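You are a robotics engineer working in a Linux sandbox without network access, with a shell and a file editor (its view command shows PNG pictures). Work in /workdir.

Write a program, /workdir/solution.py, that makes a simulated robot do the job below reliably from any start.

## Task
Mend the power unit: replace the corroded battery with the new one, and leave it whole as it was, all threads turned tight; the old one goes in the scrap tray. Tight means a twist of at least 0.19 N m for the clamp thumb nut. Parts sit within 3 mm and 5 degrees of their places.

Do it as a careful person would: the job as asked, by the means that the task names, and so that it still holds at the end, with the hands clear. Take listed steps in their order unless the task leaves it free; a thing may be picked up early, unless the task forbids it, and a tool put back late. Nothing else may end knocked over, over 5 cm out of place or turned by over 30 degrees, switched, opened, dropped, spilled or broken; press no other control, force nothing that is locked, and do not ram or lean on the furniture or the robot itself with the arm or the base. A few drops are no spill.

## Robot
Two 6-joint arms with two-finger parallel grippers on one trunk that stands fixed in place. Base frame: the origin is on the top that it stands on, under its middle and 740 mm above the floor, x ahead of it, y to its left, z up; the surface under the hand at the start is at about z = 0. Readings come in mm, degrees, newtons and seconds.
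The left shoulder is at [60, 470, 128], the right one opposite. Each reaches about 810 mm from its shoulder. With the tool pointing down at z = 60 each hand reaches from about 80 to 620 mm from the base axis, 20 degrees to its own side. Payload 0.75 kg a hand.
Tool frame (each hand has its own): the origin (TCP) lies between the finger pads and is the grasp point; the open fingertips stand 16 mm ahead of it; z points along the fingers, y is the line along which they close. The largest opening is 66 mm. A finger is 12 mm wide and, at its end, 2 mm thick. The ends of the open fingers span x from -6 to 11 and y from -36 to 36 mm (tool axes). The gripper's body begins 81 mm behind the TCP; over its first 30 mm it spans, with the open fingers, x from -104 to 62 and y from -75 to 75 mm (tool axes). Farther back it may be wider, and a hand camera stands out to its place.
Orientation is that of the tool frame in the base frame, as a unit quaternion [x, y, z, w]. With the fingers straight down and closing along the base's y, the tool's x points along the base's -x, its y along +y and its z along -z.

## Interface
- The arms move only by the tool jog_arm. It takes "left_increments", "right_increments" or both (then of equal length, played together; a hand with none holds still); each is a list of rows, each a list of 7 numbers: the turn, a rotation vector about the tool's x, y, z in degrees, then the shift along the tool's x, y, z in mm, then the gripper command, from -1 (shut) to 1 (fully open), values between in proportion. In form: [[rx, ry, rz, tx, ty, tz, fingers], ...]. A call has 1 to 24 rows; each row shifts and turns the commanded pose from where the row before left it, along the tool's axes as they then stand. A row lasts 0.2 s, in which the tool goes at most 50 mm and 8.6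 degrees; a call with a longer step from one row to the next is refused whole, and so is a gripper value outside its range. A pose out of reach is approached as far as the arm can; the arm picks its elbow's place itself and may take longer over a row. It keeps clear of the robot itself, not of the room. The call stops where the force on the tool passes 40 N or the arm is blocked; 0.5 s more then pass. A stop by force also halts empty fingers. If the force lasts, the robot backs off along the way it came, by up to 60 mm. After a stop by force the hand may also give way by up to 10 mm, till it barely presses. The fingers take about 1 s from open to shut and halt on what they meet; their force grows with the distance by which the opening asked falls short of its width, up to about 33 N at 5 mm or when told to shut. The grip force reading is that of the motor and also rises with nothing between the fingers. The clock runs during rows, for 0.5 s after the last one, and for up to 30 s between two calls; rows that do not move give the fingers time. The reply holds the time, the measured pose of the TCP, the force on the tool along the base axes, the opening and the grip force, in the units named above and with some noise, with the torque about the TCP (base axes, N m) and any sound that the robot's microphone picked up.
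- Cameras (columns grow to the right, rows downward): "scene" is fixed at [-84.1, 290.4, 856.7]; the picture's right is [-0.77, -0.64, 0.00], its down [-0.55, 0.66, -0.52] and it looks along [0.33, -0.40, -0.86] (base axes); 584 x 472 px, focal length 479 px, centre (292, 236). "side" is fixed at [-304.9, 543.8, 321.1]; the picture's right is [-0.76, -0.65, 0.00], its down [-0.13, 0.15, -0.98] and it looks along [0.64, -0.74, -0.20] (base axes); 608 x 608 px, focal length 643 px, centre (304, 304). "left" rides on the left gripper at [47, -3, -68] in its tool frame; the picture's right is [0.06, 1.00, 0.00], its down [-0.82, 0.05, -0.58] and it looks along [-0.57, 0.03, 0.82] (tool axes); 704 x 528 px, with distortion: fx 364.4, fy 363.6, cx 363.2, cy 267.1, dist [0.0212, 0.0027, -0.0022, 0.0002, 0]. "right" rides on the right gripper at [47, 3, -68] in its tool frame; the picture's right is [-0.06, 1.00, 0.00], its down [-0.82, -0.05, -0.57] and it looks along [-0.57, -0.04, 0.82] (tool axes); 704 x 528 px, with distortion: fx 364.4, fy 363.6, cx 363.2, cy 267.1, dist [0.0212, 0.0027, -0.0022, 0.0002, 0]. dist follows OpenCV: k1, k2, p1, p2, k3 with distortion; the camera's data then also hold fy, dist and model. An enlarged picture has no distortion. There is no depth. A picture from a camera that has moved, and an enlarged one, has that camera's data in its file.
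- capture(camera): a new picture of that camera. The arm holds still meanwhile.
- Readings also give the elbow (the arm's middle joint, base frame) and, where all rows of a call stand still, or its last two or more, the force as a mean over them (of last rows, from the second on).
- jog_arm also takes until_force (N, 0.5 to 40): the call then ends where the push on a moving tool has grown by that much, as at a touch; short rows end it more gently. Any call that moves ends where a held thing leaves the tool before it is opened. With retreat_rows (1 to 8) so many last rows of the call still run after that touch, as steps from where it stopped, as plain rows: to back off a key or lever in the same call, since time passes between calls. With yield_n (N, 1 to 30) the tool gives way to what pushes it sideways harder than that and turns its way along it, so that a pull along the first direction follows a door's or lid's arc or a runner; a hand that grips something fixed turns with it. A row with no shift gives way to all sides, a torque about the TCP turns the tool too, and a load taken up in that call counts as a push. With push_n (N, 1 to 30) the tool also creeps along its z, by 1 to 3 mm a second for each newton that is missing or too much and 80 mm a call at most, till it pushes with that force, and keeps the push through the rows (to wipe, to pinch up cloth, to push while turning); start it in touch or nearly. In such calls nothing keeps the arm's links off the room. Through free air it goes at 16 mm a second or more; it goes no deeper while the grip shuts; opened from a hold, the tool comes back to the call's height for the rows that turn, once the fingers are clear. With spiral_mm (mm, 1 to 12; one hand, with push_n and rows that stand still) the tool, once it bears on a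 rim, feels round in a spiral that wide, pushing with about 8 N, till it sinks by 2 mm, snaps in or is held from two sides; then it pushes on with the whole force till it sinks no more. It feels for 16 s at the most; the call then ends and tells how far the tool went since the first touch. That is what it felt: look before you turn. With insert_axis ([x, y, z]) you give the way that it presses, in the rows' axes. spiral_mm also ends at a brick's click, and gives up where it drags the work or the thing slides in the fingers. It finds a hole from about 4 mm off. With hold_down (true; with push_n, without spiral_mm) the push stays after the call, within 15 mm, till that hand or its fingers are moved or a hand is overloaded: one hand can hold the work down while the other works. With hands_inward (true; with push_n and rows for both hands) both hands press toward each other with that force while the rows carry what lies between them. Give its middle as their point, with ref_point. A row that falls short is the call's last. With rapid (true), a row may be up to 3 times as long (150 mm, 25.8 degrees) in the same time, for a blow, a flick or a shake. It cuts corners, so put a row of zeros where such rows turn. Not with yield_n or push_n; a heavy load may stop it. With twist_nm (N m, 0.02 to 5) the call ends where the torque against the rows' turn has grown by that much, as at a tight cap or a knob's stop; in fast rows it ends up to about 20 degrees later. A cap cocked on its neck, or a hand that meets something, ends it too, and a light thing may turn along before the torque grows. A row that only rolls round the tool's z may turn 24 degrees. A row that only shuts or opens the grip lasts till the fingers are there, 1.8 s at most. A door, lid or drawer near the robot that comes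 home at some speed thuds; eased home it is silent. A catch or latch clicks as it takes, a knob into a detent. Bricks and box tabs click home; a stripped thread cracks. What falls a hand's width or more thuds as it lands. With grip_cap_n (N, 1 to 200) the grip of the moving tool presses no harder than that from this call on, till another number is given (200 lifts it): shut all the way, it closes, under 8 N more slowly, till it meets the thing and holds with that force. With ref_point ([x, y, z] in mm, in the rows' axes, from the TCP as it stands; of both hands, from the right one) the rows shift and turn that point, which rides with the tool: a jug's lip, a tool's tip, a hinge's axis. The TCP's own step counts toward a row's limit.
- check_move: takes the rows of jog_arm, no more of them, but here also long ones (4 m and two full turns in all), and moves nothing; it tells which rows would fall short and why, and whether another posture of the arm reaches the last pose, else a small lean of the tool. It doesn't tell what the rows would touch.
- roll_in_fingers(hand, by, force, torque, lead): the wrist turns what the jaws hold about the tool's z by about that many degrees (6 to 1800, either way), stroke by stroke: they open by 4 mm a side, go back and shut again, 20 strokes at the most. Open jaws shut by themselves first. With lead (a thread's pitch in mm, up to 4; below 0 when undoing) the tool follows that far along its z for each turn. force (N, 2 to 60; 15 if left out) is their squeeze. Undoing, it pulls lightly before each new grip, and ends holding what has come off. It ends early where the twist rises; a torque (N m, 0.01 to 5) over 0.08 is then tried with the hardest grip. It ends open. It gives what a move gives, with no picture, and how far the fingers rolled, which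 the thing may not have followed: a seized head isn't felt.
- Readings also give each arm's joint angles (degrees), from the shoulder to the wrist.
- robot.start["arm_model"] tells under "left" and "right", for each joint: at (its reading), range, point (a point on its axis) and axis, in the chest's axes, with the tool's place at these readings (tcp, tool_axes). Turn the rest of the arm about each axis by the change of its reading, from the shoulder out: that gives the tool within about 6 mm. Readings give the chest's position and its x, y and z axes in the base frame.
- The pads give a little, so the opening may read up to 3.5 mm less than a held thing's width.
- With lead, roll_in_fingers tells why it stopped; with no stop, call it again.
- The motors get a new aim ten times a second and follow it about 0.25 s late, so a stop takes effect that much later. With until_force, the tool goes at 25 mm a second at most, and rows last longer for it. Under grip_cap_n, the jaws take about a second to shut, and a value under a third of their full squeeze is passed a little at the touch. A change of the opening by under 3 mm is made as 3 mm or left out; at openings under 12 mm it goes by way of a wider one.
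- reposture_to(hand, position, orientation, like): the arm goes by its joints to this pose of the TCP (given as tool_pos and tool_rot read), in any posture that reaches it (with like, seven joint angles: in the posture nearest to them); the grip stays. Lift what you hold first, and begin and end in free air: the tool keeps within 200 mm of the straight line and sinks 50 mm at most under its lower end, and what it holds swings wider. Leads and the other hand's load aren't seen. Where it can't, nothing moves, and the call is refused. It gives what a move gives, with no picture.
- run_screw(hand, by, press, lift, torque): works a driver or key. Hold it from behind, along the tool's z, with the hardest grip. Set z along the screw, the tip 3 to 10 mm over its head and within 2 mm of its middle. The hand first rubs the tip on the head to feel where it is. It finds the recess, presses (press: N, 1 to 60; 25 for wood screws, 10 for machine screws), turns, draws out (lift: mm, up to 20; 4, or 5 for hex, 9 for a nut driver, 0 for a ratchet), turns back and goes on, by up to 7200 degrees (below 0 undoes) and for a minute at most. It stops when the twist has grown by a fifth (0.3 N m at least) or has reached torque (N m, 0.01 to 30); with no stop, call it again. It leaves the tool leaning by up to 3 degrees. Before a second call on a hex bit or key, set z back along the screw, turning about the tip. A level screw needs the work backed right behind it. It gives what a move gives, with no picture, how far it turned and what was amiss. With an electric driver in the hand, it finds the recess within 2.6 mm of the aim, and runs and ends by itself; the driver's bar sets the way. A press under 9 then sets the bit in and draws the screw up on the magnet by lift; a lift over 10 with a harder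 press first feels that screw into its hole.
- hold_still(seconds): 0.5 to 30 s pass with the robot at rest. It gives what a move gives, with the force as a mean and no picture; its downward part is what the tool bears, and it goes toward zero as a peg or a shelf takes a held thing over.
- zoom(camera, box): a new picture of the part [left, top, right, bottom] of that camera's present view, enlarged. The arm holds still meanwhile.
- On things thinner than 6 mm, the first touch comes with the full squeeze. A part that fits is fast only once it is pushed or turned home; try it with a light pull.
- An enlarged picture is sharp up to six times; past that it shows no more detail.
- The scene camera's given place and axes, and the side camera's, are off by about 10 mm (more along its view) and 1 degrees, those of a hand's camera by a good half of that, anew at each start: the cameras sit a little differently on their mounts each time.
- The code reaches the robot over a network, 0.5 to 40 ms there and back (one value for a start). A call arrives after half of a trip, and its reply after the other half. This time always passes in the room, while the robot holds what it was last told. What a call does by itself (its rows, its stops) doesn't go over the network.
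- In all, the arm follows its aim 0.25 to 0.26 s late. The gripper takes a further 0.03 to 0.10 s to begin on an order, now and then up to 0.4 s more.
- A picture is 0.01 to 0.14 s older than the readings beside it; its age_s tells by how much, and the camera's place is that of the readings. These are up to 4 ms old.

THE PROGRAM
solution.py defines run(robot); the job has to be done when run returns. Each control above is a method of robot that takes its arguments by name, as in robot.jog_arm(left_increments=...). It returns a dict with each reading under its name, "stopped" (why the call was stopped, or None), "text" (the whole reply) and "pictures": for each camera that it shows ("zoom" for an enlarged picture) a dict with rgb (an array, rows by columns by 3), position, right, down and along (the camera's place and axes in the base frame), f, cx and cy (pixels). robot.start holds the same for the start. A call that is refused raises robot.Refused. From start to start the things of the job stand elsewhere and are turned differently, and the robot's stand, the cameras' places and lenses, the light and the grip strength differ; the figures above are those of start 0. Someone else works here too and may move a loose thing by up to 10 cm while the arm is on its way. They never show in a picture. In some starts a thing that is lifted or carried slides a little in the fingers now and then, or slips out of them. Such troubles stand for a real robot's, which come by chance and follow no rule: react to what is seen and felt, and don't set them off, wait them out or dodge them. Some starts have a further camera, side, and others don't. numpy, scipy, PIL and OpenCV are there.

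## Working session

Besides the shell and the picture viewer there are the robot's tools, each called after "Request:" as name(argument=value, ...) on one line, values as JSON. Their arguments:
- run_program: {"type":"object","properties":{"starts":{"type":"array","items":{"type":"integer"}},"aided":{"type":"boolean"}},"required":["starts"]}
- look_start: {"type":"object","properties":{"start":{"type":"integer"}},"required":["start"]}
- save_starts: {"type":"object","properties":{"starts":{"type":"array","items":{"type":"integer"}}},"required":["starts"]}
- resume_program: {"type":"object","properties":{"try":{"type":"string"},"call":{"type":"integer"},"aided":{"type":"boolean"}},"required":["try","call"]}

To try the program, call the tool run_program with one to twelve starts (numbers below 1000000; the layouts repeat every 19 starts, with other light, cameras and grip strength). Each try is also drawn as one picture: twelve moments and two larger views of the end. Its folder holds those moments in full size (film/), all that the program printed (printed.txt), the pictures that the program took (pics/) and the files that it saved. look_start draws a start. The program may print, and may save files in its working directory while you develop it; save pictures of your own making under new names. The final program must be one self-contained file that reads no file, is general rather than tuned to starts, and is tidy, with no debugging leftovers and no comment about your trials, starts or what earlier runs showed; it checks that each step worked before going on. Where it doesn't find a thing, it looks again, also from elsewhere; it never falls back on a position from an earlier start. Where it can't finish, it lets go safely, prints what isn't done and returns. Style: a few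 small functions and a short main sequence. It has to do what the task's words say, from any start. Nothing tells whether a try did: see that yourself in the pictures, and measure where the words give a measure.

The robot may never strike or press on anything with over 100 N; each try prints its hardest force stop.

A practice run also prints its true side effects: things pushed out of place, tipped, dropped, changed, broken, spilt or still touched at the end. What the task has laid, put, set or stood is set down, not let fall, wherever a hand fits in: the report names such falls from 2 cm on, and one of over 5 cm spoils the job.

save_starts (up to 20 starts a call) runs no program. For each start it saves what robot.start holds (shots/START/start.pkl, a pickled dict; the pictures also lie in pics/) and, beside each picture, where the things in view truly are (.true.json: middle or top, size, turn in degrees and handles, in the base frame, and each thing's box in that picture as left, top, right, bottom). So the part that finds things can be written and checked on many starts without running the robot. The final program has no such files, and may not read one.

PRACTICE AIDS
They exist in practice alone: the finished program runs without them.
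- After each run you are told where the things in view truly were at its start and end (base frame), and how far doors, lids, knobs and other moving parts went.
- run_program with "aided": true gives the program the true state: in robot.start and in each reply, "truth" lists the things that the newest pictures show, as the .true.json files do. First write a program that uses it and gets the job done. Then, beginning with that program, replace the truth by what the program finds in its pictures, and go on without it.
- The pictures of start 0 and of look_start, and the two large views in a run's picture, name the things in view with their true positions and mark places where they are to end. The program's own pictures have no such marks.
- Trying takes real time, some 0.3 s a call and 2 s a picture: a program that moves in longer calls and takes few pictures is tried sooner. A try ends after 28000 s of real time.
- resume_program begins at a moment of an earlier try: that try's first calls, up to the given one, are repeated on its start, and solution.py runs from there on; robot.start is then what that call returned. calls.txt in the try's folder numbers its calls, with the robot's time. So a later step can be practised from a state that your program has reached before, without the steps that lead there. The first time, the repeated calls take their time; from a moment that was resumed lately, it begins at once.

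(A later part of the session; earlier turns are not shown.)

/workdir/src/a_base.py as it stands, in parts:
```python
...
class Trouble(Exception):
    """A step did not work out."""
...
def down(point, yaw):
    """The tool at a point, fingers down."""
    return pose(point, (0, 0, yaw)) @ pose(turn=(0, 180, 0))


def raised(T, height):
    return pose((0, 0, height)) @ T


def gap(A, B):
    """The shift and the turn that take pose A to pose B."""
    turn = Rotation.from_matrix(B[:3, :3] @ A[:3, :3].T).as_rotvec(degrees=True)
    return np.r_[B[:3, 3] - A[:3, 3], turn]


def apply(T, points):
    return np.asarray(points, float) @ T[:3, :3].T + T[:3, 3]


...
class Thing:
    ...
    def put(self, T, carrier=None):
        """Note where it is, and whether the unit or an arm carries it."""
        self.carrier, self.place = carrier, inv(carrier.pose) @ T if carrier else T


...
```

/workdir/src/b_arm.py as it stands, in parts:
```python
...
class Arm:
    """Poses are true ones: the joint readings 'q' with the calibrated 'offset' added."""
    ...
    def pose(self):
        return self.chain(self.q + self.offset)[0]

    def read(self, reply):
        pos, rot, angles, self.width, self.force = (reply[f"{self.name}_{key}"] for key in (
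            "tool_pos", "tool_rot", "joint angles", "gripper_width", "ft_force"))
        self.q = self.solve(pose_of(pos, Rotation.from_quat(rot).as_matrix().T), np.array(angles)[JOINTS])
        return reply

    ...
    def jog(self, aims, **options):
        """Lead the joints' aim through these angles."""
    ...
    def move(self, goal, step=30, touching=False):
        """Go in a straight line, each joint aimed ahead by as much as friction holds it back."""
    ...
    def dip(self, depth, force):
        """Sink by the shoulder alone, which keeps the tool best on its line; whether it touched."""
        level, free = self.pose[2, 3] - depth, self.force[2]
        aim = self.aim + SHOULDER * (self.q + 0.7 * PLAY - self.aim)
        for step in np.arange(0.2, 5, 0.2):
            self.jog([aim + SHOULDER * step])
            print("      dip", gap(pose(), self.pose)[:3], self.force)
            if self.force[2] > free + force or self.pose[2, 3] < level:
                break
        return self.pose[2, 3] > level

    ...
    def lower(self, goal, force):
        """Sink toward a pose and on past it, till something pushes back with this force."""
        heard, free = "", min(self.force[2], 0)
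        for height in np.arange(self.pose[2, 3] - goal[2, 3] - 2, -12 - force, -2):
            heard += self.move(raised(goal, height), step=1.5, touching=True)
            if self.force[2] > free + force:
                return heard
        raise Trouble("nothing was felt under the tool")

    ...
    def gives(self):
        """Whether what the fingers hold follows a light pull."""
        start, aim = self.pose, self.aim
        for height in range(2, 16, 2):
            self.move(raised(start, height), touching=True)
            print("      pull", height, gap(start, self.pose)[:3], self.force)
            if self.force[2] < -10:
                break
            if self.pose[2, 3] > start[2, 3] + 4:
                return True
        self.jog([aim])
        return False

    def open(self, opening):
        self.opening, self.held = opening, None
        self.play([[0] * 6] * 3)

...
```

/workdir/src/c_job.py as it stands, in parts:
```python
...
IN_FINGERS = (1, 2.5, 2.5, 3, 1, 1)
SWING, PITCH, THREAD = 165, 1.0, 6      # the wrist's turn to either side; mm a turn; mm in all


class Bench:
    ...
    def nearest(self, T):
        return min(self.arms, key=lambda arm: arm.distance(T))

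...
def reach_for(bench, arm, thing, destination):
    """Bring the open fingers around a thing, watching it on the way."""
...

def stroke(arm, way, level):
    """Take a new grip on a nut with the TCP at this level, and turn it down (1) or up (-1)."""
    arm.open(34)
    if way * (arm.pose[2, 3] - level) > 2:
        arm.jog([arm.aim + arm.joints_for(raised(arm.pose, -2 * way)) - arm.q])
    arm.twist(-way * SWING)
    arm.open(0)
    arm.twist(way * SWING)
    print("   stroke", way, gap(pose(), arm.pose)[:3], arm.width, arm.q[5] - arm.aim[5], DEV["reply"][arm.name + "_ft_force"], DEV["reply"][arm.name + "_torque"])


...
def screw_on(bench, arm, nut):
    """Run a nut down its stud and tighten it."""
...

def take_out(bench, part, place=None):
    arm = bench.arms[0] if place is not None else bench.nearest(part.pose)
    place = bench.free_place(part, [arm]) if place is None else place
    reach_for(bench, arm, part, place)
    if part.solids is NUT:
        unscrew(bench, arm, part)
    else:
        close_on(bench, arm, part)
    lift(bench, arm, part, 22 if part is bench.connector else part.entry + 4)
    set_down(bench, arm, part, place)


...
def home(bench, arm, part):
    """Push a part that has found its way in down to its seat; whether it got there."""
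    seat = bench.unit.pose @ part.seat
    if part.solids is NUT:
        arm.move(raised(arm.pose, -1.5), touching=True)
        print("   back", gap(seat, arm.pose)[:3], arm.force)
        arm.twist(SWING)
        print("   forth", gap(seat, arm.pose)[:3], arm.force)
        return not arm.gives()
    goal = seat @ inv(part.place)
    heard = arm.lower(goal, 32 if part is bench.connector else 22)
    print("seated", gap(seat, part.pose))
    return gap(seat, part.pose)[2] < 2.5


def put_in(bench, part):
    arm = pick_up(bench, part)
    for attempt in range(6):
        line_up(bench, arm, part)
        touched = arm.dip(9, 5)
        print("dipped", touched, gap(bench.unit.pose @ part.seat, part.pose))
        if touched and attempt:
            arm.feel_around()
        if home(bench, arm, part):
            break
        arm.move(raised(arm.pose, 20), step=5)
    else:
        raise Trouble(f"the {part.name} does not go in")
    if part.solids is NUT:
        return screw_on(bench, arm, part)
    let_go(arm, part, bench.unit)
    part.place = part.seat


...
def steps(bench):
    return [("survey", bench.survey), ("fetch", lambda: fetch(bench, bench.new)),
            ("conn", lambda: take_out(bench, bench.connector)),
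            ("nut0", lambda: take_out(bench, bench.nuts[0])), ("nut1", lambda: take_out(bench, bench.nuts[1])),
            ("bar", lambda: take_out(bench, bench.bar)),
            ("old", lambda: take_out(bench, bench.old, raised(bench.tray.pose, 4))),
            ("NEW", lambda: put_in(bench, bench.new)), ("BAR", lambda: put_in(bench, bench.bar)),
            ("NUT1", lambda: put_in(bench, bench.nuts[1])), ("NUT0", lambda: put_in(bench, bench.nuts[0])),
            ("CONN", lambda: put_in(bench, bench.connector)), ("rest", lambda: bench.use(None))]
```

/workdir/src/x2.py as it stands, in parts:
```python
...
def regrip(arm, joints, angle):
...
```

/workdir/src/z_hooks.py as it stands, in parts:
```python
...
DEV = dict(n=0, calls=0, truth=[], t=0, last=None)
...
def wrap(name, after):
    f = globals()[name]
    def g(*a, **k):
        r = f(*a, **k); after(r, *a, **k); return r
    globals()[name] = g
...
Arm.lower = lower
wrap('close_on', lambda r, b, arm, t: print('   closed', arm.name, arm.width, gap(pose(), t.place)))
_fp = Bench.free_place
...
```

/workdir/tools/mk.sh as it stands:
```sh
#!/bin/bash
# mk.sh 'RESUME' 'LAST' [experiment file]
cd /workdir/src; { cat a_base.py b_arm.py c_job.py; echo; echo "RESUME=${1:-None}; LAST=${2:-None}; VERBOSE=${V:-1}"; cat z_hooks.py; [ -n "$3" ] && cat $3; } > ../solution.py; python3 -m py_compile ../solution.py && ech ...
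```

```bash
cd /workdir/src && cp -r . ../src_bak1 && python3 - <<'EOF'
import re
b = open('b_arm.py').read()
b = b.replace('''        pos, rot, angles, self.width, self.force = (reply[f"{self.name}_{key}"] for key in (
            "tool_pos", "tool_rot", "joint angles", "gripper_width", "ft_force"))
''', '''        pos, rot, angles, self.width, self.force, self.torque = (reply[f"{self.name}_{key}"] for key in (
            "tool_pos", "tool_rot", "joint angles", "gripper_width", "ft_force", "torque"))
''')
b = b.replace('''            print("      dip", gap(pose(), self.pose)[:3], self.force)
''', '')
b = b.replace('''            print("      pull", height, gap(start, self.pose)[:3], self.force)
''', '')
b = b.replace('''            if self.force[2] > free + force:
                return heard
''', '''            if self.force[2] > free + force or "snap" in heard:
                return heard
''')
open('b_arm.py', 'w').write(b)

c = open('c_job.py').read()
a, z = c.index('def stroke('), c.index('def take_out(')
c = c[:a] + '''def regrip(arm, point, angle):
    """Let go of a nut, centre the fingers on this point, turn to this angle and grip again."""
    arm.open(44)
    goal = arm.pose
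    goal[:3, 3] = point
    for count in range(6):
        if norm(gap(arm.pose, goal)[:3]) < (1.3 if count else 1.8):
            break
        arm.move(goal, step=3)
    arm.twist(angle)
    arm.open(0)
    if abs(arm.width - 24) > 4:
        raise Trouble("the fingers missed the thumb nut")


def unscrew(bench, arm, nut):
    """Undo a nut; the fingers keep hold of it once it is free."""
    for count in range(16):
        risen = min(count * 2 * SWING / 360 * PITCH, THREAD)
        regrip(arm, apply(nut.pose, (0, 0, nut.grip + risen)), SWING)
        arm.twist(-SWING)
        if risen > THREAD - 1.5 and arm.gives():
            nut.put(inv(down((0, 0, nut.grip), 0)))
            nut.carrier, arm.held = arm, nut
            return
    raise Trouble("the thumb nut does not come off")


def run_down(bench, arm, nut):
    """Turn a nut that has caught the thread down to a little above the bar."""
    arm.jog([np.r_[arm.q[:5], arm.aim[5]]])
    nut.carrier, nut.place = bench.unit, nut.seat
    for _ in range(5):
        regrip(arm, apply(nut.pose, (0, 0, nut.grip + 1)), -SWING)
        arm.twist(SWING)
    arm.open(44)
    arm.move(raised(arm.pose, 25), step=8)


def tighten(bench, nut, torque):
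    """Turn a nut on in small steps, till the wrist feels this torque."""
    arm = bench.nearest(nut.pose)
    reach_for(bench, arm, nut, nut.pose)
    for _ in range(5):
        regrip(arm, apply(nut.pose, (0, 0, nut.grip + 1)), -SWING)
        angle, felt = -SWING, 0
        while angle < SWING - 10 and felt < torque:
            angle += np.clip((TIGHT - felt) / 0.025, 4, 15)
            arm.twist(angle)
            felt = arm.torque[2]
        if felt >= torque:
            arm.twist(arm.sense * arm.q[5])
            arm.open(44)
            return arm.move(raised(arm.pose, 25), step=8)
    raise Trouble("the thumb nut does not get tight")


''' + c[z:]
c = c.replace('''SWING, PITCH, THREAD = 165, 1.0, 6      # the wrist's turn to either side; mm a turn; mm in all
''', '''SWING, PITCH, THREAD = 165, 1.0, 6      # the wrist's turn to either side; mm a turn; mm in all
SNUG, TIGHT = 0.18, 0.42                # N m, as the wrist reads them, its friction included
''')
c = c.replace('''        print("   back", gap(seat, arm.pose)[:3], arm.force)
''', '').replace('''        print("   forth", gap(seat, arm.pose)[:3], arm.force)
''', '')
c = c.replace("return screw_on(bench, arm, part)", "return run_down(bench, arm, part)")
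c = c.replace("32 if part is bench.connector else 22", "34 if part is bench.connector else 14")
c = c.replace('''            ("CONN", lambda''', '''            ("T0", lambda: tighten(bench, bench.nuts[0], SNUG)), ("T1", lambda: tighten(bench, bench.nuts[1], TIGHT)),
            ("T2", lambda: tighten(bench, bench.nuts[0], TIGHT)), ("T3", lambda: tighten(bench, bench.nuts[1], TIGHT)),
            ("CONN", lambda''')
open('c_job.py', 'w').write(c)

h = open('z_hooks.py').read()
h = h.replace("wrap('close_on',", '''def nuts(): return [(t['yaw'], t['foot_top_z'][0]) for t in DEV['truth'] if 'nut' in t['name']], [(t['foot_top_z'], t['tilt']) for t in DEV['truth'] if 'bar' in t['name']]
_twist = Arm.twist
def twist(s, angle, **k):
    a = s.sense * s.aim[5]; _twist(s, angle, **k)
    if s.width < 28 and (abs(a - angle) > 100 or abs(s.torque[2]) > 0.11): print('    tw #%d %.0f' % (DEV['calls'], angle), s.pose[:3, 3], s.width, s.torque[2], *nuts())
Arm.twist = twist
_gives = Arm.gives
def gives(s):
    r = _gives(s); print('   gives', r, s.force); return r
Arm.gives = gives
wrap('close_on',''')
open('z_hooks.py', 'w').write(h)
EOF
cd .. && tools/mk.sh None None
```

```text
built
```

Request:
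run_program(starts=[1,2,3], aided=true)

```text
start 1: the program ran to its end; ended at 745 s after 560 calls; force stops 0; side effects: pu nut1 is still touched; picture: runs/052_start1/film.png
truly, at the start (base frame, mm): new battery middle [435.0, 88.0, 28.0], turned 110.0 degrees; battery clamp bar middle [263.0, -80.0, 64.0], turned -90.0 degrees; clamp thumb nut middle [263.0, -12.0, 75.0], turned -90.0 degrees; clamp thumb nut middle [263.0, -148.0, 75.0], turned -90.0 degrees; battery connector middle [292.0, -80.0, 72.0], turned -90.0 degrees; corroded battery middle [263.0, -80.0, 35.0], turned -90.0 degrees; scrap tray top [301.0, -340.0, 4.0], turned -90.0 degrees; lock power unit middle [291.0, -50.0, 39.0], turned -90.0 degrees; scrap tray middle [301.0, -340.0, 15.0], turned -90.0 degrees; leaflet middle [643.0, -8.0, 133.0], turned -89.0 degrees
truly, at the end (base frame, mm): new battery middle [256.0, -84.0, 35.0], turned -88.0 degrees; battery clamp bar middle [256.0, -84.0, 64.0], turned -88.0 degrees; clamp thumb nut middle [255.0, -17.0, 76.0], turned 44.0 degrees; clamp thumb nut middle [298.0, -213.0, 16.0], turned -127.0 degrees; battery connector middle [175.0, -85.0, 13.0], turned -86.0 degrees; corroded battery middle [300.0, -337.0, 32.0], turned -89.0 degrees; scrap tray top [300.0, -341.0, 4.0], turned -90.0 degrees; scrap tray middle [300.0, -341.0, 15.0], turned -90.0 degrees; lock power unit middle [284.0, -54.0, 39.0], turned -88.0 degrees; leaflet middle [643.0, -8.0, 133.0], turned -89.0 degrees
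b nut q0.34 d [ 0.5 -0.5  0.   0.  -0.  -0. ] at [271.2 -20.6 108.3   0.8   0.4  -3.1] [261 -15 113]y57t1 [ 302 -212    6]y-123t0
  L058 #473 power uni q0.84 d [-3.8  0.8 -0.6 -0.2  0.1 -0.2] at [263.7 -88.7  -0.2  -0.    0.2  -3.3] [286 -55  39]y-89t0
   settle right 2 [ 0.3 -0.4 -1.2 -0.1 -0.1 -0.3]
  L059 #476 power uni q0.84 d [ 0.4 -1.3 -0.6 -0.1 -0.1  0.2] at [264.  -90.   -0.8  -0.1   0.1  -3. ] [286 -55  39]y-89t0
    tw #477 -165 [267.8 -21.9 102.3] 22.9 -0.02 [(-163.0, 78.0), (-123.0, 0.0)] [([59.0, 69.0], 0)]
   settle right 12 [-0.1 -1.9  3.1 -0.3  0.1  0. ]
dipped True [ 0.3 -0.1  8.  -0.2 -0.   0.1]
    tw #500 165 [268.  -22.1  98.4] 22.6 0.04 [(-134.0, 74.0), (-123.0, 0.0)] [([59.0, 69.0], 0)]
   gives False [-1.3, -2.3, 10.4]
    tw #510 165 [266.4 -20.3  85.3] 22.9 0.03 [(-98.0, 73.0), (-123.0, 0.0)] [([59.0, 69.0], 0)]
    tw #517 165 [266.  -18.8  91.9] 22.9 0.05 [(-65.0, 72.0), (-123.0, 0.0)] [([59.0, 69.0], 0)]
    tw #523 165 [265.7 -22.1  88.9] 22.9 0.01 [(-27.0, 71.0), (-123.0, 0.0)] [([59.0, 69.0], 0)]
    tw #527 165 [265.3 -22.6  90.4] 22.9 0.04 [(9.0, 70.0), (-123.0, 0.0)] [([59.0, 69.0], 0)]
    tw #535 165 [266.3 -19.   86. ] 22.9 0.03 [(44.0, 70.0), (-123.0, 0.0)] [([59.0, 69.0], 0)]
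== NUT0 call 537 t 717.3 cpu 29
  L060 #543 thumb nut q0.78 d [-2.2  1.8  0.   0.   0.   0. ] at [ 308.4 -217.5    0.     0.     0.    -3.6] [254 -17  76]y44t0 [ 302 -212    6]y-123t0
   settle right 5 [ 0.1  0.8 -0.5 -0.1 -0.1  0.1]
  L061 #550 thumb nut q0.71 d [1.2 0.2 0.  0.  0.  0. ] at [ 309.6 -217.3    0.     0.     0.    -3.6] [254 -17  76]y44t0 [ 302 -212    6]y-123t0
   settle right 2 [-0.3 -0.2 -0.8 -0.2  0.1  0.2]
   closed right 21.8 [   0.    -0.    18.   127.3 -127.3   -0. ]
  L062 #560 thumb nut q0.15 d [-0.5  1.8  0.   0.   0.  -0. ] at [ 305.2 -224.2    9.4   -0.4    0.5   -4.8] [255 -17  76]y44t0 [ 298 -213   16]y-127t1
trouble: the thumb nut is not where it was thought to be
TROUBLE the thumb nut is not where it was thought to be call 560
  File "solution.py", line 941, in persist
    return step()
  File "solution.py", line 958, in <lambda>
    ("NUT1", lambda: put_in(bench, bench.nuts[1])), ("NUT0", lambda: put_in(bench, bench.nuts[0])),
                                                                     ~~~~~~^^^^^^^^^^^^^^^^^^^^^^
  File "solution.py", line 920, in put_in
    arm = pick_up(bench, part)
  File "solution.py", line 882, in pick_up
    lift(bench, arm, part, 5)
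    ~~~~^^^^^^^^^^^^^^^^^^^^^

== end call 560

start 2: the program ran to its end; ended at 436 s after 287 calls; force stops 0; side effects: pu new is still touched; picture: runs/052_start2/film.png
truly, at the start (base frame, mm): new battery middle [262.0, 190.0, 28.0], turned 36.0 degrees; battery clamp bar middle [213.0, -80.0, 64.0], turned -90.0 degrees; clamp thumb nut middle [213.0, -12.0, 75.0], turned -90.0 degrees; clamp thumb nut middle [213.0, -148.0, 75.0], turned -90.0 degrees; battery connector middle [242.0, -80.0, 72.0], turned -90.0 degrees; corroded battery middle [213.0, -80.0, 35.0], turned -90.0 degrees; scrap tray top [251.0, -340.0, 4.0], turned -90.0 degrees; lock power unit middle [241.0, -50.0, 39.0], turned -90.0 degrees; leaflet middle [567.0, 17.0, 133.0], turned -85.0 degrees; scrap tray middle [251.0, -340.0, 15.0], turned -90.0 degrees; product box middle [646.0, -570.0, 30.0], turned -93.0 degrees
truly, at the end (base frame, mm): new battery middle [212.0, -81.0, 48.0], turned -90.0 degrees; battery clamp bar middle [92.0, -247.0, 5.0], turned 0.0 degrees; clamp thumb nut middle [115.0, -183.0, 6.0], turned -114.0 degrees; clamp thumb nut middle [164.0, -211.0, 6.0], turned -125.0 degrees; battery connector middle [124.0, -100.0, 13.0], turned -90.0 degrees; corroded battery middle [253.0, -337.0, 32.0], turned -90.0 degrees; scrap tray top [251.0, -340.0, 4.0], turned -90.0 degrees; lock power unit middle [241.0, -50.0, 39.0], turned -90.0 degrees; scrap tray middle [251.0, -340.0, 15.0], turned -90.0 degrees; leaflet middle [567.0, 17.0, 133.0], turned -85.0 degrees
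0.4 -0.  -0.1  0. ] at [196.  -77.9   0.    0.2  -0.2   0.3] [241 -50  39]y-90t0
   settle right 2 [ 0.4 -0.1 -0.1  0.1 -0.2 -0.1]
   closed right 42.6 [  -0.7    0.    45.7  127.3 -127.3   -0. ]
  L033 #242 old batte q0.59 d [-0.7  0.2 -1.2  0.4  0.2 -0.1] at [195.2 -79.3  14.1  -0.8   0.    0.2] [212 -81  43]y-90t1
  L034 #246 old batte q0.54 d [ 0.3  0.1  0.3  0.2 -0.4  0. ] at [ 241.3 -336.4   19.2    0.6   -0.4    0.4] [ 254 -340   47]y-90t0
   lower [-0.2  1.6  1.   0.1 -0.4 -0.3] F [-3.3, 0.4, 17.1]
== NEW call 254 t 394.0 cpu 22
  L035 #259 new batte q0.02 d [-4.6 -0.   0.4 -0.1  0.  -1.3] at [248.5 188.4  -0.2   0.1  -0.1 125.1] [308 160  28]y38t0
trouble: the new battery is not where it was thought to be
   spot [245.8 192.1] [323.8 143.1 126. ] 0.85
  L036 #261 new batte q0.94 d [-2.9 -1.5 -2.   0.2  0.4  1.5] at [326.7 141.6  -2.   -0.3   0.4 127.5] [343 137  28]y38t0
  L037 #264 new batte q0.72 d [-4.8  2.4 -0.9  0.4 -0.2  0.9] at [327.7 136.3  -2.9   0.2   0.7 128.4] [343 137  28]y38t0
   settle left 1 [ 0.1 -0.6 -2.2 -0.2  0.3  0.2]
  L038 #267 new batte q0.55 d [-1.3  0.6  0.5  0.1 -0.1  0. ] at [328.1 135.   -2.4   0.4   0.7 128.4] [343 137  28]y38t0
   settle left 4 [ 0.6 -0.4 -0.7 -0.  -0.2 -0. ]
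   closed left 42.6 [  -0.5   -0.    47.7 -127.3 -127.3    0. ]
  L039 #275 new batte q0.54 d [-0.4  0.3  0.5 -0.3 -0.3  0.1] at [324.5 138.5   0.1   2.   -0.1 128.5] [340 140  30]y38t1
  L040 #280 new batte q0.58 d [-0.3  0.1  0.1 -0.2  0.2 -0.2] at [193.1 -81.1  41.6   0.3  -0.1  -0.4] [212 -83  69]y-91t0
  L041 #280 power uni q0.75 d [-1.8 -0.4  0.9  0.2 -0.   0.4] at [194.2 -78.4   0.9   0.3  -0.2   0.7] [241 -50  39]y-90t0
    #287 jog_arm  ['stops so far: 1', 'stopped in row 1 (left hand): the arm was blocked; the commanded pose is now the measured one']
trouble: stopped in row 1 (left hand): the arm was blocked; the commanded pose is now the measured one
TROUBLE stopped in row 1 (left hand): the arm was blocked; the commanded pose is now the measured one call 287
  File "solution.py", line 941, in persist
    return step()
  File "solution.py", line 957, in <lambda>
    ("NEW", lambda: put_in(bench, bench.new)), ("BAR", lambda: put_in(bench, bench.bar)),
                    ~~~~~~^^^^^^^^^^^^^^^^^^
  File "solution.py", line 922, in put_in
    line_up(bench, arm, part)
    ~~~~~~~^^^^^^^^^^^^^^^^^^
  File "solution.py", line 897, in line_up
    arm.settle(arm.hover(entry(), 6), 1)
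    ~~~~~~~~~~^^^^^^^^^^^^^^^^^^^^^^^^^^

== end call 287

start 3: the program ran to its end; ended at 547 s after 398 calls; force stops 0; side effects: none; picture: runs/052_start3/film.png
truly, at the start (base frame, mm): new battery middle [385.0, 121.0, 28.0], turned -28.0 degrees; battery clamp bar middle [263.0, -130.0, 64.0], turned -90.0 degrees; clamp thumb nut middle [263.0, -62.0, 75.0], turned -90.0 degrees; clamp thumb nut middle [263.0, -198.0, 75.0], turned -90.0 degrees; battery connector middle [292.0, -130.0, 72.0], turned -90.0 degrees; corroded battery middle [263.0, -130.0, 35.0], turned -90.0 degrees; scrap tray top [301.0, -390.0, 4.0], turned -90.0 degrees; lock power unit middle [291.0, -100.0, 39.0], turned -90.0 degrees; leaflet middle [586.0, -113.0, 133.0], turned -100.0 degrees; scrap tray middle [301.0, -390.0, 15.0], turned -90.0 degrees
truly, at the end (base frame, mm): new battery middle [263.0, -130.0, 35.0], turned -90.0 degrees; battery clamp bar middle [196.0, -129.0, 9.0], turned -83.0 degrees; clamp thumb nut middle [168.0, -39.0, 6.0], turned -126.0 degrees; clamp thumb nut middle [212.0, -257.0, 6.0], turned -88.0 degrees; battery connector middle [157.0, -132.0, 13.0], turned -80.0 degrees; corroded battery middle [304.0, -390.0, 32.0], turned 90.0 degrees; lock power unit middle [291.0, -100.0, 39.0], turned -90.0 degrees; scrap tray middle [301.0, -390.0, 15.0], turned -90.0 degrees; leaflet middle [586.0, -113.0, 133.0], turned -100.0 degrees
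 -0.5 -0.6  0.2  0.2 -0. ]
  L046 #337 new batte q0.69 d [-0.   0.4  0.5  0.3 -0.2 -0. ] at [174.1  69.1   1.2   0.4  -1.4  -0.2] [163  68  28]y-90t0
   settle right 4 [ 0.2 -0.  -2.6 -0.3 -0.  -0.1]
   closed right 42.8 [  -0.3    0.    45.5  127.3 -127.3   -0. ]
  L047 #345 new batte q0.64 d [ 0.2  0.7 -0.8  1.3 -0.1 -0. ] at [173.3  69.6   9.5   0.8  -1.3  -0.4] [162  68  37]y-90t0
  L048 #349 new batte q0.70 d [ 0.1 -1.2  0.7 -1.2  0.1  0.2] at [ 270.7 -130.3   55.     0.4   -0.4   -0.3] [ 262 -129   83]y-90t1
  L049 #349 power uni q0.93 d [-0.2 -0.8  0.1  0.1  0.2  0. ] at [ 270.4 -131.5    0.1    0.2    0.2   -0.4] [ 291 -100   39]y-90t0
   settle right 1 [-0.9 -0.2 -0.5 -0.1 -0.   0. ]
  L050 #351 power uni q0.81 d [ 0.   0.3  0.   0.  -0.1  0. ] at [ 270.5 -131.2    0.1    0.2    0.1   -0.4] [ 291 -100   39]y-90t0
   settle right 1 [-0.1 -0.  -0.2  0.2  0.2  0.1]
dipped False [ 1.4 -1.2  6.8 -0.2  0.4 -0. ]
   lower [ 1.7  0.1 -0.1  0.  -0.2  0. ] F [-1.9, -2.5, 11.5]
seated [ 1.9  0.1 -0.1  0.  -0.2  0. ]
== BAR call 368 t 519.6 cpu 26
  L051 #373 clamp bar q0.93 d [-0.   1.6  2.  -0.4 -0.1  0.1] at [ 120.7 -129.6    2.    -0.4   -0.1   -0.3] [ 113 -130    5]y-90t0
   settle right 10 [ 0.2  0.1 -0.5 -0.2  0.1 -0.1]
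  L052 #385 clamp bar q0.99 d [-0.2 -1.3 -0.2 -0.4 -0.  -0.1] at [ 120.6 -130.9    1.8   -0.8   -0.1   -0.4] [ 113 -130    5]y-90t0
   settle right 7 [ 0.1  0.3 -0.3 -0.1  0.1 -0.3]
   closed right 16.8 [   0.8   -0.    19.   127.3 -127.3   -0. ]
  L053 #396 clamp bar q0.94 d [-0.2 -0.3 -0.5 -0.2  0.1  0.3] at [ 120.8 -132.5   12.5   -0.7    0.2   -0.4] [ 113 -132   16]y-90t0
    #398 jog_arm  ['stopped in row 5 (right hand): the held thing left the tool; the commanded pose is now the measured one']
trouble: stopped in row 5 (right hand): the held thing left the tool; the commanded pose is now the measured one
TROUBLE stopped in row 5 (right hand): the held thing left the tool; the commanded pose is now the measured one call 398
  File "solution.py", line 941, in persist
    return step()
  File "solution.py", line 957, in <lambda>
    ("NEW", lambda: put_in(bench, bench.new)), ("BAR", lambda: put_in(bench, bench.bar)),
                                                               ~~~~~~^^^^^^^^^^^^^^^^^^
  File "solution.py", line 922, in put_in
    line_up(bench, arm, part)
    ~~~~~~~^^^^^^^^^^^^^^^^^^
  File "solution.py", line 893, in line_up
    arm.travel(raised(entry(), 25))
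    ~~~~~~~~~~^^^^^^^^^^^^^^^^^^^^^

== end call 398
```

```bash
cd /workdir; ls runs | tail -4; cut -c1-190 runs/052_start1/printed.txt
```

```text
051_start0
052_start1
052_start2
052_start3
== survey call 0 t 0 cpu 1
   mount right 0.66 [ 47.7   2.7 -70.7]
   mount left 0.62 [ 46.2  -1.3 -60.5]
   spot [280   0] [239. -84.   0.] 0.82
   spot [239. -84.] [253. -80.   0.] 0.91
  L001 #7 power uni q0.96 d [ 1.1  0.  -5.1 -0.3  1.6  0.4] at [254.1 -80.   -5.1  -0.3   1.6   0.4] [291 -50  39]y-90t0
   spot [254.1 -80. ] [254.1 -80.    0. ] 0.91
  L002 #7 power uni q0.96 d [ 0.   0.  -5.1 -0.3  1.6  0.4] at [254.1 -80.   -5.1  -0.3   1.6   0.4] [291 -50  39]y-90t0
  L003 #9 power uni q0.92 d [ 2.5 -1.8 -0.2  0.1  0.1 -0.1] at [268.6 -81.3  -0.2   0.1   0.1  -0. ] [291 -50  39]y-90t0
  L004 #11 power uni q0.81 d [ 0.2 -1.8 -0.4 -0.3 -0.7 -0.4] at [267.6 -85.6  -0.4  -0.3  -0.7  -2.7] [291 -50  39]y-90t0
  L005 #13 power uni q0.89 d [-0.2 -1.   0.7 -0.1 -0.1  0.3] at [265.5 -83.1   0.7  -0.1  -0.   -2.1] [291 -50  39]y-90t0
  L006 #15 power uni q0.90 d [ 0.3 -1.5  0.   0.  -0.5  0.3] at [266.5 -82.    0.    0.   -0.5  -2.4] [291 -50  39]y-90t0
  L007 #17 power uni q0.65 d [ 0.5  0.4  0.5 -0.  -0.2  0.2] at [266.3 -80.2   0.5  -0.   -0.2  -2.6] [291 -50  39]y-90t0
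   spot [265.5 -80.1] [273.5 -76.1   3. ] 0.9
  L008 #21 power uni q0.85 d [ 0.5  2.1 -1.7  1.7 -0.8 -1.4] at [273.9 -74.   -1.7   1.7  -0.7   1.6] [291 -50  39]y-90t0
  L009 #23 power uni q0.82 d [-0.6  1.5 -0.9  0.4 -0.5  0. ] at [267.8 -80.8  -0.9   0.4  -0.6  -3. ] [291 -50  39]y-90t0
  L010 #25 power uni q0.84 d [-0.4  2.5 -0.7  0.1 -0.2 -0.2] at [268.8 -80.2  -0.7   0.1  -0.2  -3.4] [291 -50  39]y-90t0
  L011 #27 power uni q0.80 d [ 0.7  0.1  0.5  0.  -0.  -0.3] at [273.  -84.3   0.5   0.   -0.   -4. ] [291 -50  39]y-90t0
  L012 #29 power uni q0.74 d [ 0.6 -1.   0.7 -0.4 -0.8  0.2] at [273.  -85.4   0.7  -0.5  -0.8  -3.5] [291 -50  39]y-90t0
   cal right [-0.8 -0.1 -0.7 -1.1 -0.   2.7] [ 0.8  0.   0.4  0.1 -0.2  0. ] res [0.3 1.2 0.7 0.4 0.5 0.6]
   cal left [-1.3  0.9 -1.6  1.7 -0.2 -5.9] [ 0.2 -0.5  0.3  0.  -0.1  0. ] res [1.1 0.6 0.8 0.3 0.6]
   spot [280   0] [ 278. -353.    0.] 0.96
   spot [ 278. -353.] [ 306. -342.   -3.] 0.96
  L013 #34 scrap tra q0.77 d [-0.9  0.3  2.2  0.2  0.1 -0.4] at [ 305.2 -341.7    2.2    0.2    0.1   -3.4] [ 301 -340   15]y-90t0
   spot [280   0] [ 414.   87. -159.] 0.79
   spot [414.  87.] [ 442.   77. -165.] 0.84
  L014 #38 new batte q0.89 d [-1.5 -1.5 -0.2 -0.2 -0.1  2.3] at [ 443.    78.9   -0.2   -0.2    0.2 -162.7] [435  88  28]y110t0
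== fetch call 38 t 73.1 cpu 14
   place new battery [-80.8 143.8  -0. ] 0.0 s
  L015 #41 new batte q0.67 d [-8.  -5.8 -0.9  1.2 -0.4  0.5] at [ 449.    86.7   -1.1   -0.5   -1.6 -162.2] [435  88  28]y110t0
   settle left 1 [ 0.3  0.7  0.3  0.1  0.2 -0. ]
  L016 #44 new batte q0.77 d [ 2.3 -1.1  0.6 -0.2 -0.1 -0.3] at [ 446.5   87.1   -0.5   -0.7   -1.4 -162.6] [435  88  28]y110t0
   settle left 2 [-0.3  0.  -1.7 -0.   0.1 -0.2]
   closed left 42.6 [   0.2    0.    46.1 -127.3 -127.3    0. ]
  L017 #50 new batte q0.63 d [-0.5 -1.4 -0.2 -0.1 -0.4  0.4] at [ 442.6   89.6    2.7   -1.9    0.2 -162.3] [431  90  31]y111t1
  L018 #56 new batte q0.67 d [ 0.9 -0.7 -0.5 -0.7 -0.9 -0.3] at [192.6  55.7  21.2  -1.5  -1.2  -4.1] [179  62  49]y-91t2
   lower [ 0.5 -0.1 -0.  -0.1 -0.1  0.1] F [0.1, -1.6, 6.2]
== conn call 64 t 110.7 cpu 16
   place connector [-90.8  -6.2  -0. ] 0.1 s
  L019 #69 power uni q0.84 d [ 2.1  3.2 -0.3  0.3 -0.2  0.1] at [273.1 -80.8  -0.3   0.3  -0.2  -3.3] [291 -50  39]y-90t0
   settle right 4 [-0.4  0.4 -0.4 -0.2  0.1 -0.1]
  L020 #75 power uni q0.80 d [-0.4 -1.1  1.1 -0.2  0.1 -0.4] at [272.7 -81.8   0.7   0.1  -0.1  -3.7] [291 -50  39]y-90t0
   settle right 5 [-0.4 -0.4 -1.3 -0.2  0.1 -0.1]
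   closed right 12.8 [  -0.2    0.    27.4  127.3 -127.3   -0. ]
    #82 jog_arm  ['heard: pop']
  L021 #84 connector q0.75 d [ 0.6 -2.1  0.6 -0.2 -0.3  0.4] at [299.6 -87.8  80.8  -1.6   0.5  -4.5] [291 -82  93]y-91t1
  L022 #88 connector q0.78 d [-0.  -0.1 -0.1  0.3  0.  -0. ] at [177.9 -90.3  15.3   0.8  -0.2  -3.4] [168 -86  29]y-89t1
   lower [-0.3  0.8 -0.3  0.2 -0.1 -0. ] F [-0.7, -1.0, 18.3]
== nut0 call 95 t 147.2 cpu 17
   place thumb nut [  37.3 -138.2    0. ] 0.1 s
  L023 #99 power uni q0.91 d [ 2.7 -3.5  0.7  0.2 -0.1 -0. ] at [275.1 -85.5   1.5   0.3  -0.1  -3.8] [291 -50  39]y-90t0
   settle right 11 [-0.3  0.3  0.2  0.3 -0.1 -0.2]
  L024 #112 power uni q0.91 d [ 0.2  0.8 -0.7  0.   0.  -0.1] at [275.4 -84.7   0.8   0.3  -0.1  -3.8] [291 -50  39]y-90t0
   settle right 3 [ 0.1  0.2 -1.8 -0.  -0.1 -0.3]
    tw #123 -165 [ 272.  -152.3   94.2] 22.9 -0.04 [(-90.0, 69.0), (-139.0, 70.0)] [([59.0, 69.0], 0)]
    tw #129 -165 [ 264.4 -155.8   89.9] 22.9 -0.01 [(-91.0, 69.0), (-173.0, 71.0)] [([59.0, 69.0], 0)]
    tw #135 -165 [ 269.  -152.1   91.6] 22.9 -0.02 [(-91.0, 69.0), (148.0, 72.0)] [([59.0, 69.0], 0)]
    tw #139 -165 [ 269.4 -152.1   91.2] 22.9 -0.01 [(-91.0, 69.0), (110.0, 72.0)] [([59.0, 69.0], 0)]
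    tw #145 -165 [ 270.2 -152.    96.3] 22.9 -0.07 [(-91.0, 69.0), (75.0, 73.0)] [([59.0, 69.0], 0)]
    tw #152 -165 [ 269.5 -152.6   93.8] 22.9 0.0 [(-91.0, 69.0), (42.0, 74.0)] [([59.0, 69.0], 0)]
   gives False [0.8, 2.1, -0.2]
    tw #158 -165 [ 268.7 -153.6   94.2] 22.9 -0.02 [(-91.0, 69.0), (8.0, 75.0)] [([59.0, 69.0], 0)]
   gives True [0.8, 2.6, -1.5]
  L025 #164 thumb nut q0.59 d [ 1.8 -0.2  0.   0.   0.  -0. ] at [ 261.  -161.9   93.    -3.     0.3 -143. ] [261 -14  75]y-91t0 [ 255 -157  100]y7t2
  L026 #167 thumb nut q0.29 d [-0.3  1.7  0.   0.   0.  -0. ] at [ 309.4 -219.    15.2    0.5   -0.2   -4.1] [261 -14  75]y-91t0 [ 302 -214   21]y-123t1
   lower [ 0.5  0.6 -0.3  0.  -0.   0.1] F [-1.7, -2.6, 11.8]
== nut1 call 175 t 269.3 cpu 19
   place thumb nut [-145.4   14.7   90. ] 0.1 s
  L027 #179 power uni q0.76 d [-9.3 -0.9 -1.4 -0.   0.3 -0.6] at [266.1 -85.   -0.6   0.2   0.2  -4.4] [289 -52  39]y-91t0
   settle right 1 [ 0.1 -0.1 -0.8  0.1 -0.1 -0.3]
  L028 #182 power uni q0.87 d [ 0.2 -1.8 -0.7 -0.2 -0.2 -0.2] at [266.1 -86.7  -1.4   0.    0.1  -4.6] [289 -52  39]y-91t0
   settle right 3 [-0.5 -0.1 -1.2  0.1  0.2  0.2]
    tw #189 -165 [271.2 -20.4  86. ] 22.9 0.0 [(-129.0, 70.0), (-123.0, 0.0)] [([59.0, 69.0], 0)]
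    tw #196 -165 [273.3 -17.6  89.2] 22.9 -0.03 [(-164.0, 71.0), (-123.0, 0.0)] [([59.0, 69.0], 0)]
    tw #204 -165 [272.6 -18.1  94.2] 22.9 0.0 [(162.0, 72.0), (-123.0, 0.0)] [([59.0, 69.0], 0)]
    tw #210 -165 [270.6 -20.4  89.5] 22.9 -0.05 [(124.0, 73.0), (-123.0, 0.0)] [([59.0, 69.0], 0)]
    tw #220 -165 [272.8 -17.6  93.4] 22.9 -0.04 [(90.0, 73.0), (-123.0, 0.0)] [([59.0, 69.0], 0)]
    tw #227 -165 [271.4 -19.3  96.6] 22.9 -0.03 [(53.0, 74.0), (-123.0, 0.0)] [([59.0, 69.0], 0)]
   gives False [-2.1, -5.1, 0.1]
    tw #238 -165 [269.6 -20.9  92.7] 22.9 0.03 [(16.0, 75.0), (-123.0, 0.0)] [([59.0, 69.0], 0)]
   gives True [0.9, 2.2, -1.7]
  L029 #245 thumb nut q0.63 d [ 3.2 -0.5 -0.  -0.  -0.   0. ] at [ 263.6  -28.4   92.4   -1.3    0.3 -133.6] [255 -23 101]y17t1 [ 302 -212    6]y-123t0
  L030 #249 thumb nut q0.44 d [ 0.3  0.   0.  -0.   0.   0. ] at [131.2 -68.4  22.4   0.6  -1.1  85.9] [119 -65  33]y146t1 [ 302 -212    6]y-123t0
   lower [ 0.1  0.9 -4.   0.2  0.1 -0.1] F [-0.3, -1.9, 9.9]
== bar call 257 t 394.8 cpu 20
   place clamp bar [ -86.1 -123.3   90. ] 0.1 s
  L031 #261 power uni q0.92 d [ 4.  -2.5  2.3  0.3 -0.3  1.8] at [269.9 -89.5   0.9   0.3  -0.2  -2.8] [286 -55  39]y-89t0
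   settle right 2 [-0.5  0.6 -1.5 -0.  -0.   0.1]
  L032 #265 power uni q0.79 d [-2.6 -0.3 -1.1 -0.2  0.4 -0.3] at [267.3 -89.7  -0.2   0.1   0.1  -3.1] [286 -55  39]y-89t0
   settle right 3 [ 0.3  0.2 -1.  -0.1  0.  -0.2]
   closed right 16.8 [   0.8   -0.    18.4  127.3 -127.3   -0. ]
  L033 #272 clamp bar q0.87 d [ 0.3 -0.5  0.7 -0.4 -0.1  0.2] at [265.8 -90.   79.8  -1.4   0.6  -3.3] [257 -85  85]y-90t1
  L034 #276 clamp bar q0.87 d [-0.  -2.   0.7  0.4 -0.1  0.1] at [ 179.7 -211.8   17.7    0.8    0.    86.2] [ 170 -208   22]y0t1
   lower [-0.  -1.5  0.9 -0.3  0.3 -0.4] F [-2.4, -6.3, 19.1]
== old call 281 t 426.1 cpu 22
  L035 #285 power uni q0.89 d [ 1.3  0.7  0.3  0.1 -0.3 -0.5] at [268.6 -89.    0.1   0.2  -0.2  -3.5] [286 -55  39]y-89t0
   settle right 5 [-0.1  0.2 -2.7 -0.3 -0.1  0.3]
  L036 #292 power uni q0.80 d [-1.  -0.3  0.2 -0.1  0.2  0.5] at [267.6 -89.3   0.3   0.2  -0.   -3.1] [286 -55  39]y-89t0
   settle right 6 [-0.4  0.1 -0.  -0.1  0.1  0.2]
   closed right 42.6 [   0.1   -0.    48.   127.3 -127.3   -0. ]
  L037 #302 old batte q0.55 d [ 0.4 -0.4 -0.9  0.1 -0.2 -0.3] at [267.  -90.1  12.7  -0.4   0.2  -3.2] [257 -85  41]y-89t1
  L038 #306 old batte q0.51 d [ 0.1  0.3  0.3  0.4 -0.1 -0.1] at [ 307.4 -340.    24.7    1.4   -1.    -3.6] [ 301 -336   51]y-89t1
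   lower [ 1.6  0.6 -0.  -0.  -0.4  0. ] F [0.7, -0.7, 5.4]
== NEW call 313 t 460.9 cpu 23
  L039 #317 new batte q0.73 d [ 2.5  0.9 -2.5 -0.2 -1.3 -0.3] at [193.2  60.6  -2.5  -0.3  -1.3  -3.5] [179  64  28]y-90t0
   settle right 9 [-0.3 -0.4 -1.7 -0.   0.  -0. ]
  L040 #328 new batte q0.86 d [-0.4 -1.6 -0.3 -0.4  0.   0.1] at [192.6  59.1  -2.8  -0.7  -1.3  -3.5] [179  64  28]y-90t0
   settle right 6 [ 0.5 -0.2  1.5  0.1 -0.1  0.1]
   closed right 42.9 [  -0.9    0.    49.5  127.3 -127.3   -0. ]
  L041 #338 new batte q0.77 d [ 0.9  0.2  0.1  0.4 -0.5 -0.1] at [192.7  53.3  -0.9  -1.7  -1.7  -3.5] [179  58  29]y-90t1
  L042 #342 new batte q0.76 d [ 0.2 -0.  -0.  -0.  -0.2  0. ] at [267.6 -89.2  52.2   1.3  -0.2  -3. ] [258 -85  80]y-89t2
  L043 #342 power uni q0.86 d [-0.4 -0.4 -0.9 -0.1  0.2 -0. ] at [267.2 -89.6  -0.6   0.1   0.2  -3.1] [286 -55  39]y-89t0
   settle right 3 [ 0.6 -0.3 -2.3 -0.1 -0.  -0. ]
  L044 #346 power uni q0.77 d [ 0.7 -0.   0.9  0.1 -0.1 -0.1] at [267.9 -89.7   0.3   0.2   0.1  -3.2] [286 -55  39]y-89t0
   settle right 11 [-0.2  0.2 -0.7 -0.1  0.1 -0.3]
dipped True [-2.6 -1.1 10.6 -0.3  0.1 -0.4]
   lower [ 1.2  0.2 -0.1  0.2 -0.6 -0.1] F [1.1, -1.6, 14.8]
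seated [ 1.7  0.4 -0.1  0.2 -0.6 -0.1]
== BAR call 374 t 517.8 cpu 25
  L045 #379 clamp bar q0.55 d [ 3.2  1.7  1.4  0.1 -0.   0.4] at [ 178.5 -208.2    1.4    0.1    0.    85.3] [ 169 -208    5]y-1t0
   settle right 3 [-0.3  0.1 -0.1  0.2  0.1  0.1]
  L046 #384 clamp bar q0.90 d [-2.  -1.8  1.3 -0.2  0.  -0.4] at [ 180.1 -210.4    2.7   -0.1   -0.1   84.9] [ 169 -208    5]y-1t0
   settle right 3 [-0.3 -0.3  0.7 -0.  -0.1 -0. ]
   closed right 16.8 [   0.7   -0.    20.1  127.3 -127.3   -0. ]
  L047 #391 clamp bar q0.90 d [ 0.3 -0.4 -1.3  0.1 -0.   0.3] at [ 176.7 -215.    14.3   -0.1    0.9   85.2] [ 166 -212   18]y-1t1
  L048 #394 clamp bar q0.86 d [ 0.   1.2 -0.9  0.   0.1  0.1] at [267.4 -88.8 102.4   0.2   0.3  -2.9] [258 -83 107]y-89t0
  L049 #394 power uni q0.79 d [-0.5  1.5  0.  -0.   0.1 -0.3] at [267.6 -88.2   0.3   0.2   0.1  -3.5] [286 -55  39]y-89t0
   settle right 5 [-0.1  0.3  2.2 -0.1  0.   0.4]
  L050 #400 power uni q0.83 d [-0.1 -1.  -0.1  0.  -0.   0.5] at [267.4 -89.1   0.2   0.2   0.1  -3. ] [286 -55  39]y-89t0
   settle right 6 [-0.2 -0.2  1.4 -0.1 -0.1  0. ]
dipped True [ 1.6  2.2 18.3  0.2 -0.2  0. ]
   lower [ 3.   5.9 18.2  2.1 -1.   0.1] F [2.1, 2.8, 14.4]
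seated [ 3.4  6.7 18.3  2.1 -1.   0.1]
  L051 #427 clamp bar q0.86 d [ 0.   0.3 -0.1 -2.1  0.1  0. ] at [267.2 -88.6 105.7  -1.9   0.1  -2.8] [258 -83 111]y-89t2
  L052 #427 power uni q0.82 d [-0.8 -1.2  0.4 -0.2  0.  -0. ] at [266.6 -90.2   0.7  -0.1   0.2  -3. ] [286 -55  39]y-89t0
   settle right 2 [ 0.  -0.6  0.2  0.4 -0.4 -0. ]
  L053 #430 power uni q0.88 d [ 0.8  0.6 -0.2  0.2  0.  -0. ] at [267.4 -89.7   0.5   0.2   0.2  -3. ] [286 -55  39]y-89t0
   settle right 3 [-0.  -0.4 -0.   0.   0.1  0.2]
dipped True [ 1.8  0.9 17.8 -0.1  0.1 -0.1]
    #442 jog_arm  ['the right tool went since the first touch: [-1.9, -2.9, -18.1]', 'stopped in row 3 (right hand): it sank and bears again, or is held from two sides; the commanded pose is
   lower [ 0.8 -0.8 -0.4  0.5 -0.4  0.1] F [-2.4, -5.8, 18.6]
seated [ 1.  -0.6 -0.4  0.5 -0.4  0.1]
== NUT1 call 449 t 597.0 cpu 27
  L054 #453 thumb nut q0.83 d [0.  2.2 0.  0.  0.  0. ] at [127.8 -68.9   0.    0.    0.   86.1] [117 -65   6]y146t0 [ 302 -212    6]y-123t0
   settle right 1 [0.6 0.4 0.6 0.2 0.1 0.2]
  L055 #456 thumb nut q0.82 d [ 0.3 -1.3  0.   0.   0.   0. ] at [129.1 -68.7   0.    0.    0.   86.1] [117 -65   6]y146t0 [ 302 -212    6]y-123t0
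   settle right 6 [ 0.1 -0.2  0.  -0.1  0.3  0.1]
   closed right 22.9 [   0.    -0.    23.1  127.3 -127.3   -0. ]
  L056 #470 thumb nut q0.55 d [ 0.2 -0.5  0.  -0.   0.   0. ] at [130.3 -69.4  12.1  -0.4   0.5  86.1] [119 -66  19]y146t0 [ 302 -212    6]y-123t0
  L057 #473 thumb nut q0.34 d [ 0.5 -0.5  0.   0.  -0.  -0. ] at [271.2 -20.6 108.3   0.8   0.4  -3.1] [261 -15 113]y57t1 [ 302 -212    6]y-123t0
  L058 #473 power uni q0.84 d [-3.8  0.8 -0.6 -0.2  0.1 -0.2] at [263.7 -88.7  -0.2  -0.    0.2  -3.3] [286 -55  39]y-89t0
   settle right 2 [ 0.3 -0.4 -1.2 -0.1 -0.1 -0.3]
  L059 #476 power uni q0.84 d [ 0.4 -1.3 -0.6 -0.1 -0.1  0.2] at [264.  -90.   -0.8  -0.1   0.1  -3. ] [286 -55  39]y-89t0
    tw #477 -165 [267.8 -21.9 102.3] 22.9 -0.02 [(-163.0, 78.0), (-123.0, 0.0)] [([59.0, 69.0], 0)]
   settle right 12 [-0.1 -1.9  3.1 -0.3  0.1  0. ]
dipped True [ 0.3 -0.1  8.  -0.2 -0.   0.1]
    tw #500 165 [268.  -22.1  98.4] 22.6 0.04 [(-134.0, 74.0), (-123.0, 0.0)] [([59.0, 69.0], 0)]
   gives False [-1.3, -2.3, 10.4]
    tw #510 165 [266.4 -20.3  85.3] 22.9 0.03 [(-98.0, 73.0), (-123.0, 0.0)] [([59.0, 69.0], 0)]
    tw #517 165 [266.  -18.8  91.9] 22.9 0.05 [(-65.0, 72.0), (-123.0, 0.0)] [([59.0, 69.0], 0)]
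    tw #523 165 [265.7 -22.1  88.9] 22.9 0.01 [(-27.0, 71.0), (-123.0, 0.0)] [([59.0, 69.0], 0)]
    tw #527 165 [265.3 -22.6  90.4] 22.9 0.04 [(9.0, 70.0), (-123.0, 0.0)] [([59.0, 69.0], 0)]
    tw #535 165 [266.3 -19.   86. ] 22.9 0.03 [(44.0, 70.0), (-123.0, 0.0)] [([59.0, 69.0], 0)]
== NUT0 call 537 t 717.3 cpu 29
  L060 #543 thumb nut q0.78 d [-2.2  1.8  0.   0.   0.   0. ] at [ 308.4 -217.5    0.     0.     0.    -3.6] [254 -17  76]y44t0 [ 302 -212    6]y-123t0
   settle right 5 [ 0.1  0.8 -0.5 -0.1 -0.1  0.1]
  L061 #550 thumb nut q0.71 d [1.2 0.2 0.  0.  0.  0. ] at [ 309.6 -217.3    0.     0.     0.    -3.6] [254 -17  76]y44t0 [ 302 -212    6]y-123t0
   settle right 2 [-0.3 -0.2 -0.8 -0.2  0.1  0.2]
   closed right 21.8 [   0.    -0.    18.   127.3 -127.3   -0. ]
  L062 #560 thumb nut q0.15 d [-0.5  1.8  0.   0.   0.  -0. ] at [ 305.2 -224.2    9.4   -0.4    0.5   -4.8] [255 -17  76]y44t0 [ 298 -213   16]y-127t1
trouble: the thumb nut is not where it was thought to be
TROUBLE the thumb nut is not where it was thought to be call 560
  File "solution.py", line 941, in persist
    return step()
  File "solution.py", line 958, in <lambda>
    ("NUT1", lambda: put_in(bench, bench.nuts[1])), ("NUT0", lambda: put_in(bench, bench.nuts[0])),
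                                                                     ~~~~~~^^^^^^^^^^^^^^^^^^^^^^
  File "solution.py", line 920, in put_in
    arm = pick_up(bench, part)
  File "solution.py", line 882, in pick_up
    lift(bench, arm, part, 5)
    ~~~~^^^^^^^^^^^^^^^^^^^^^

== end call 560
```

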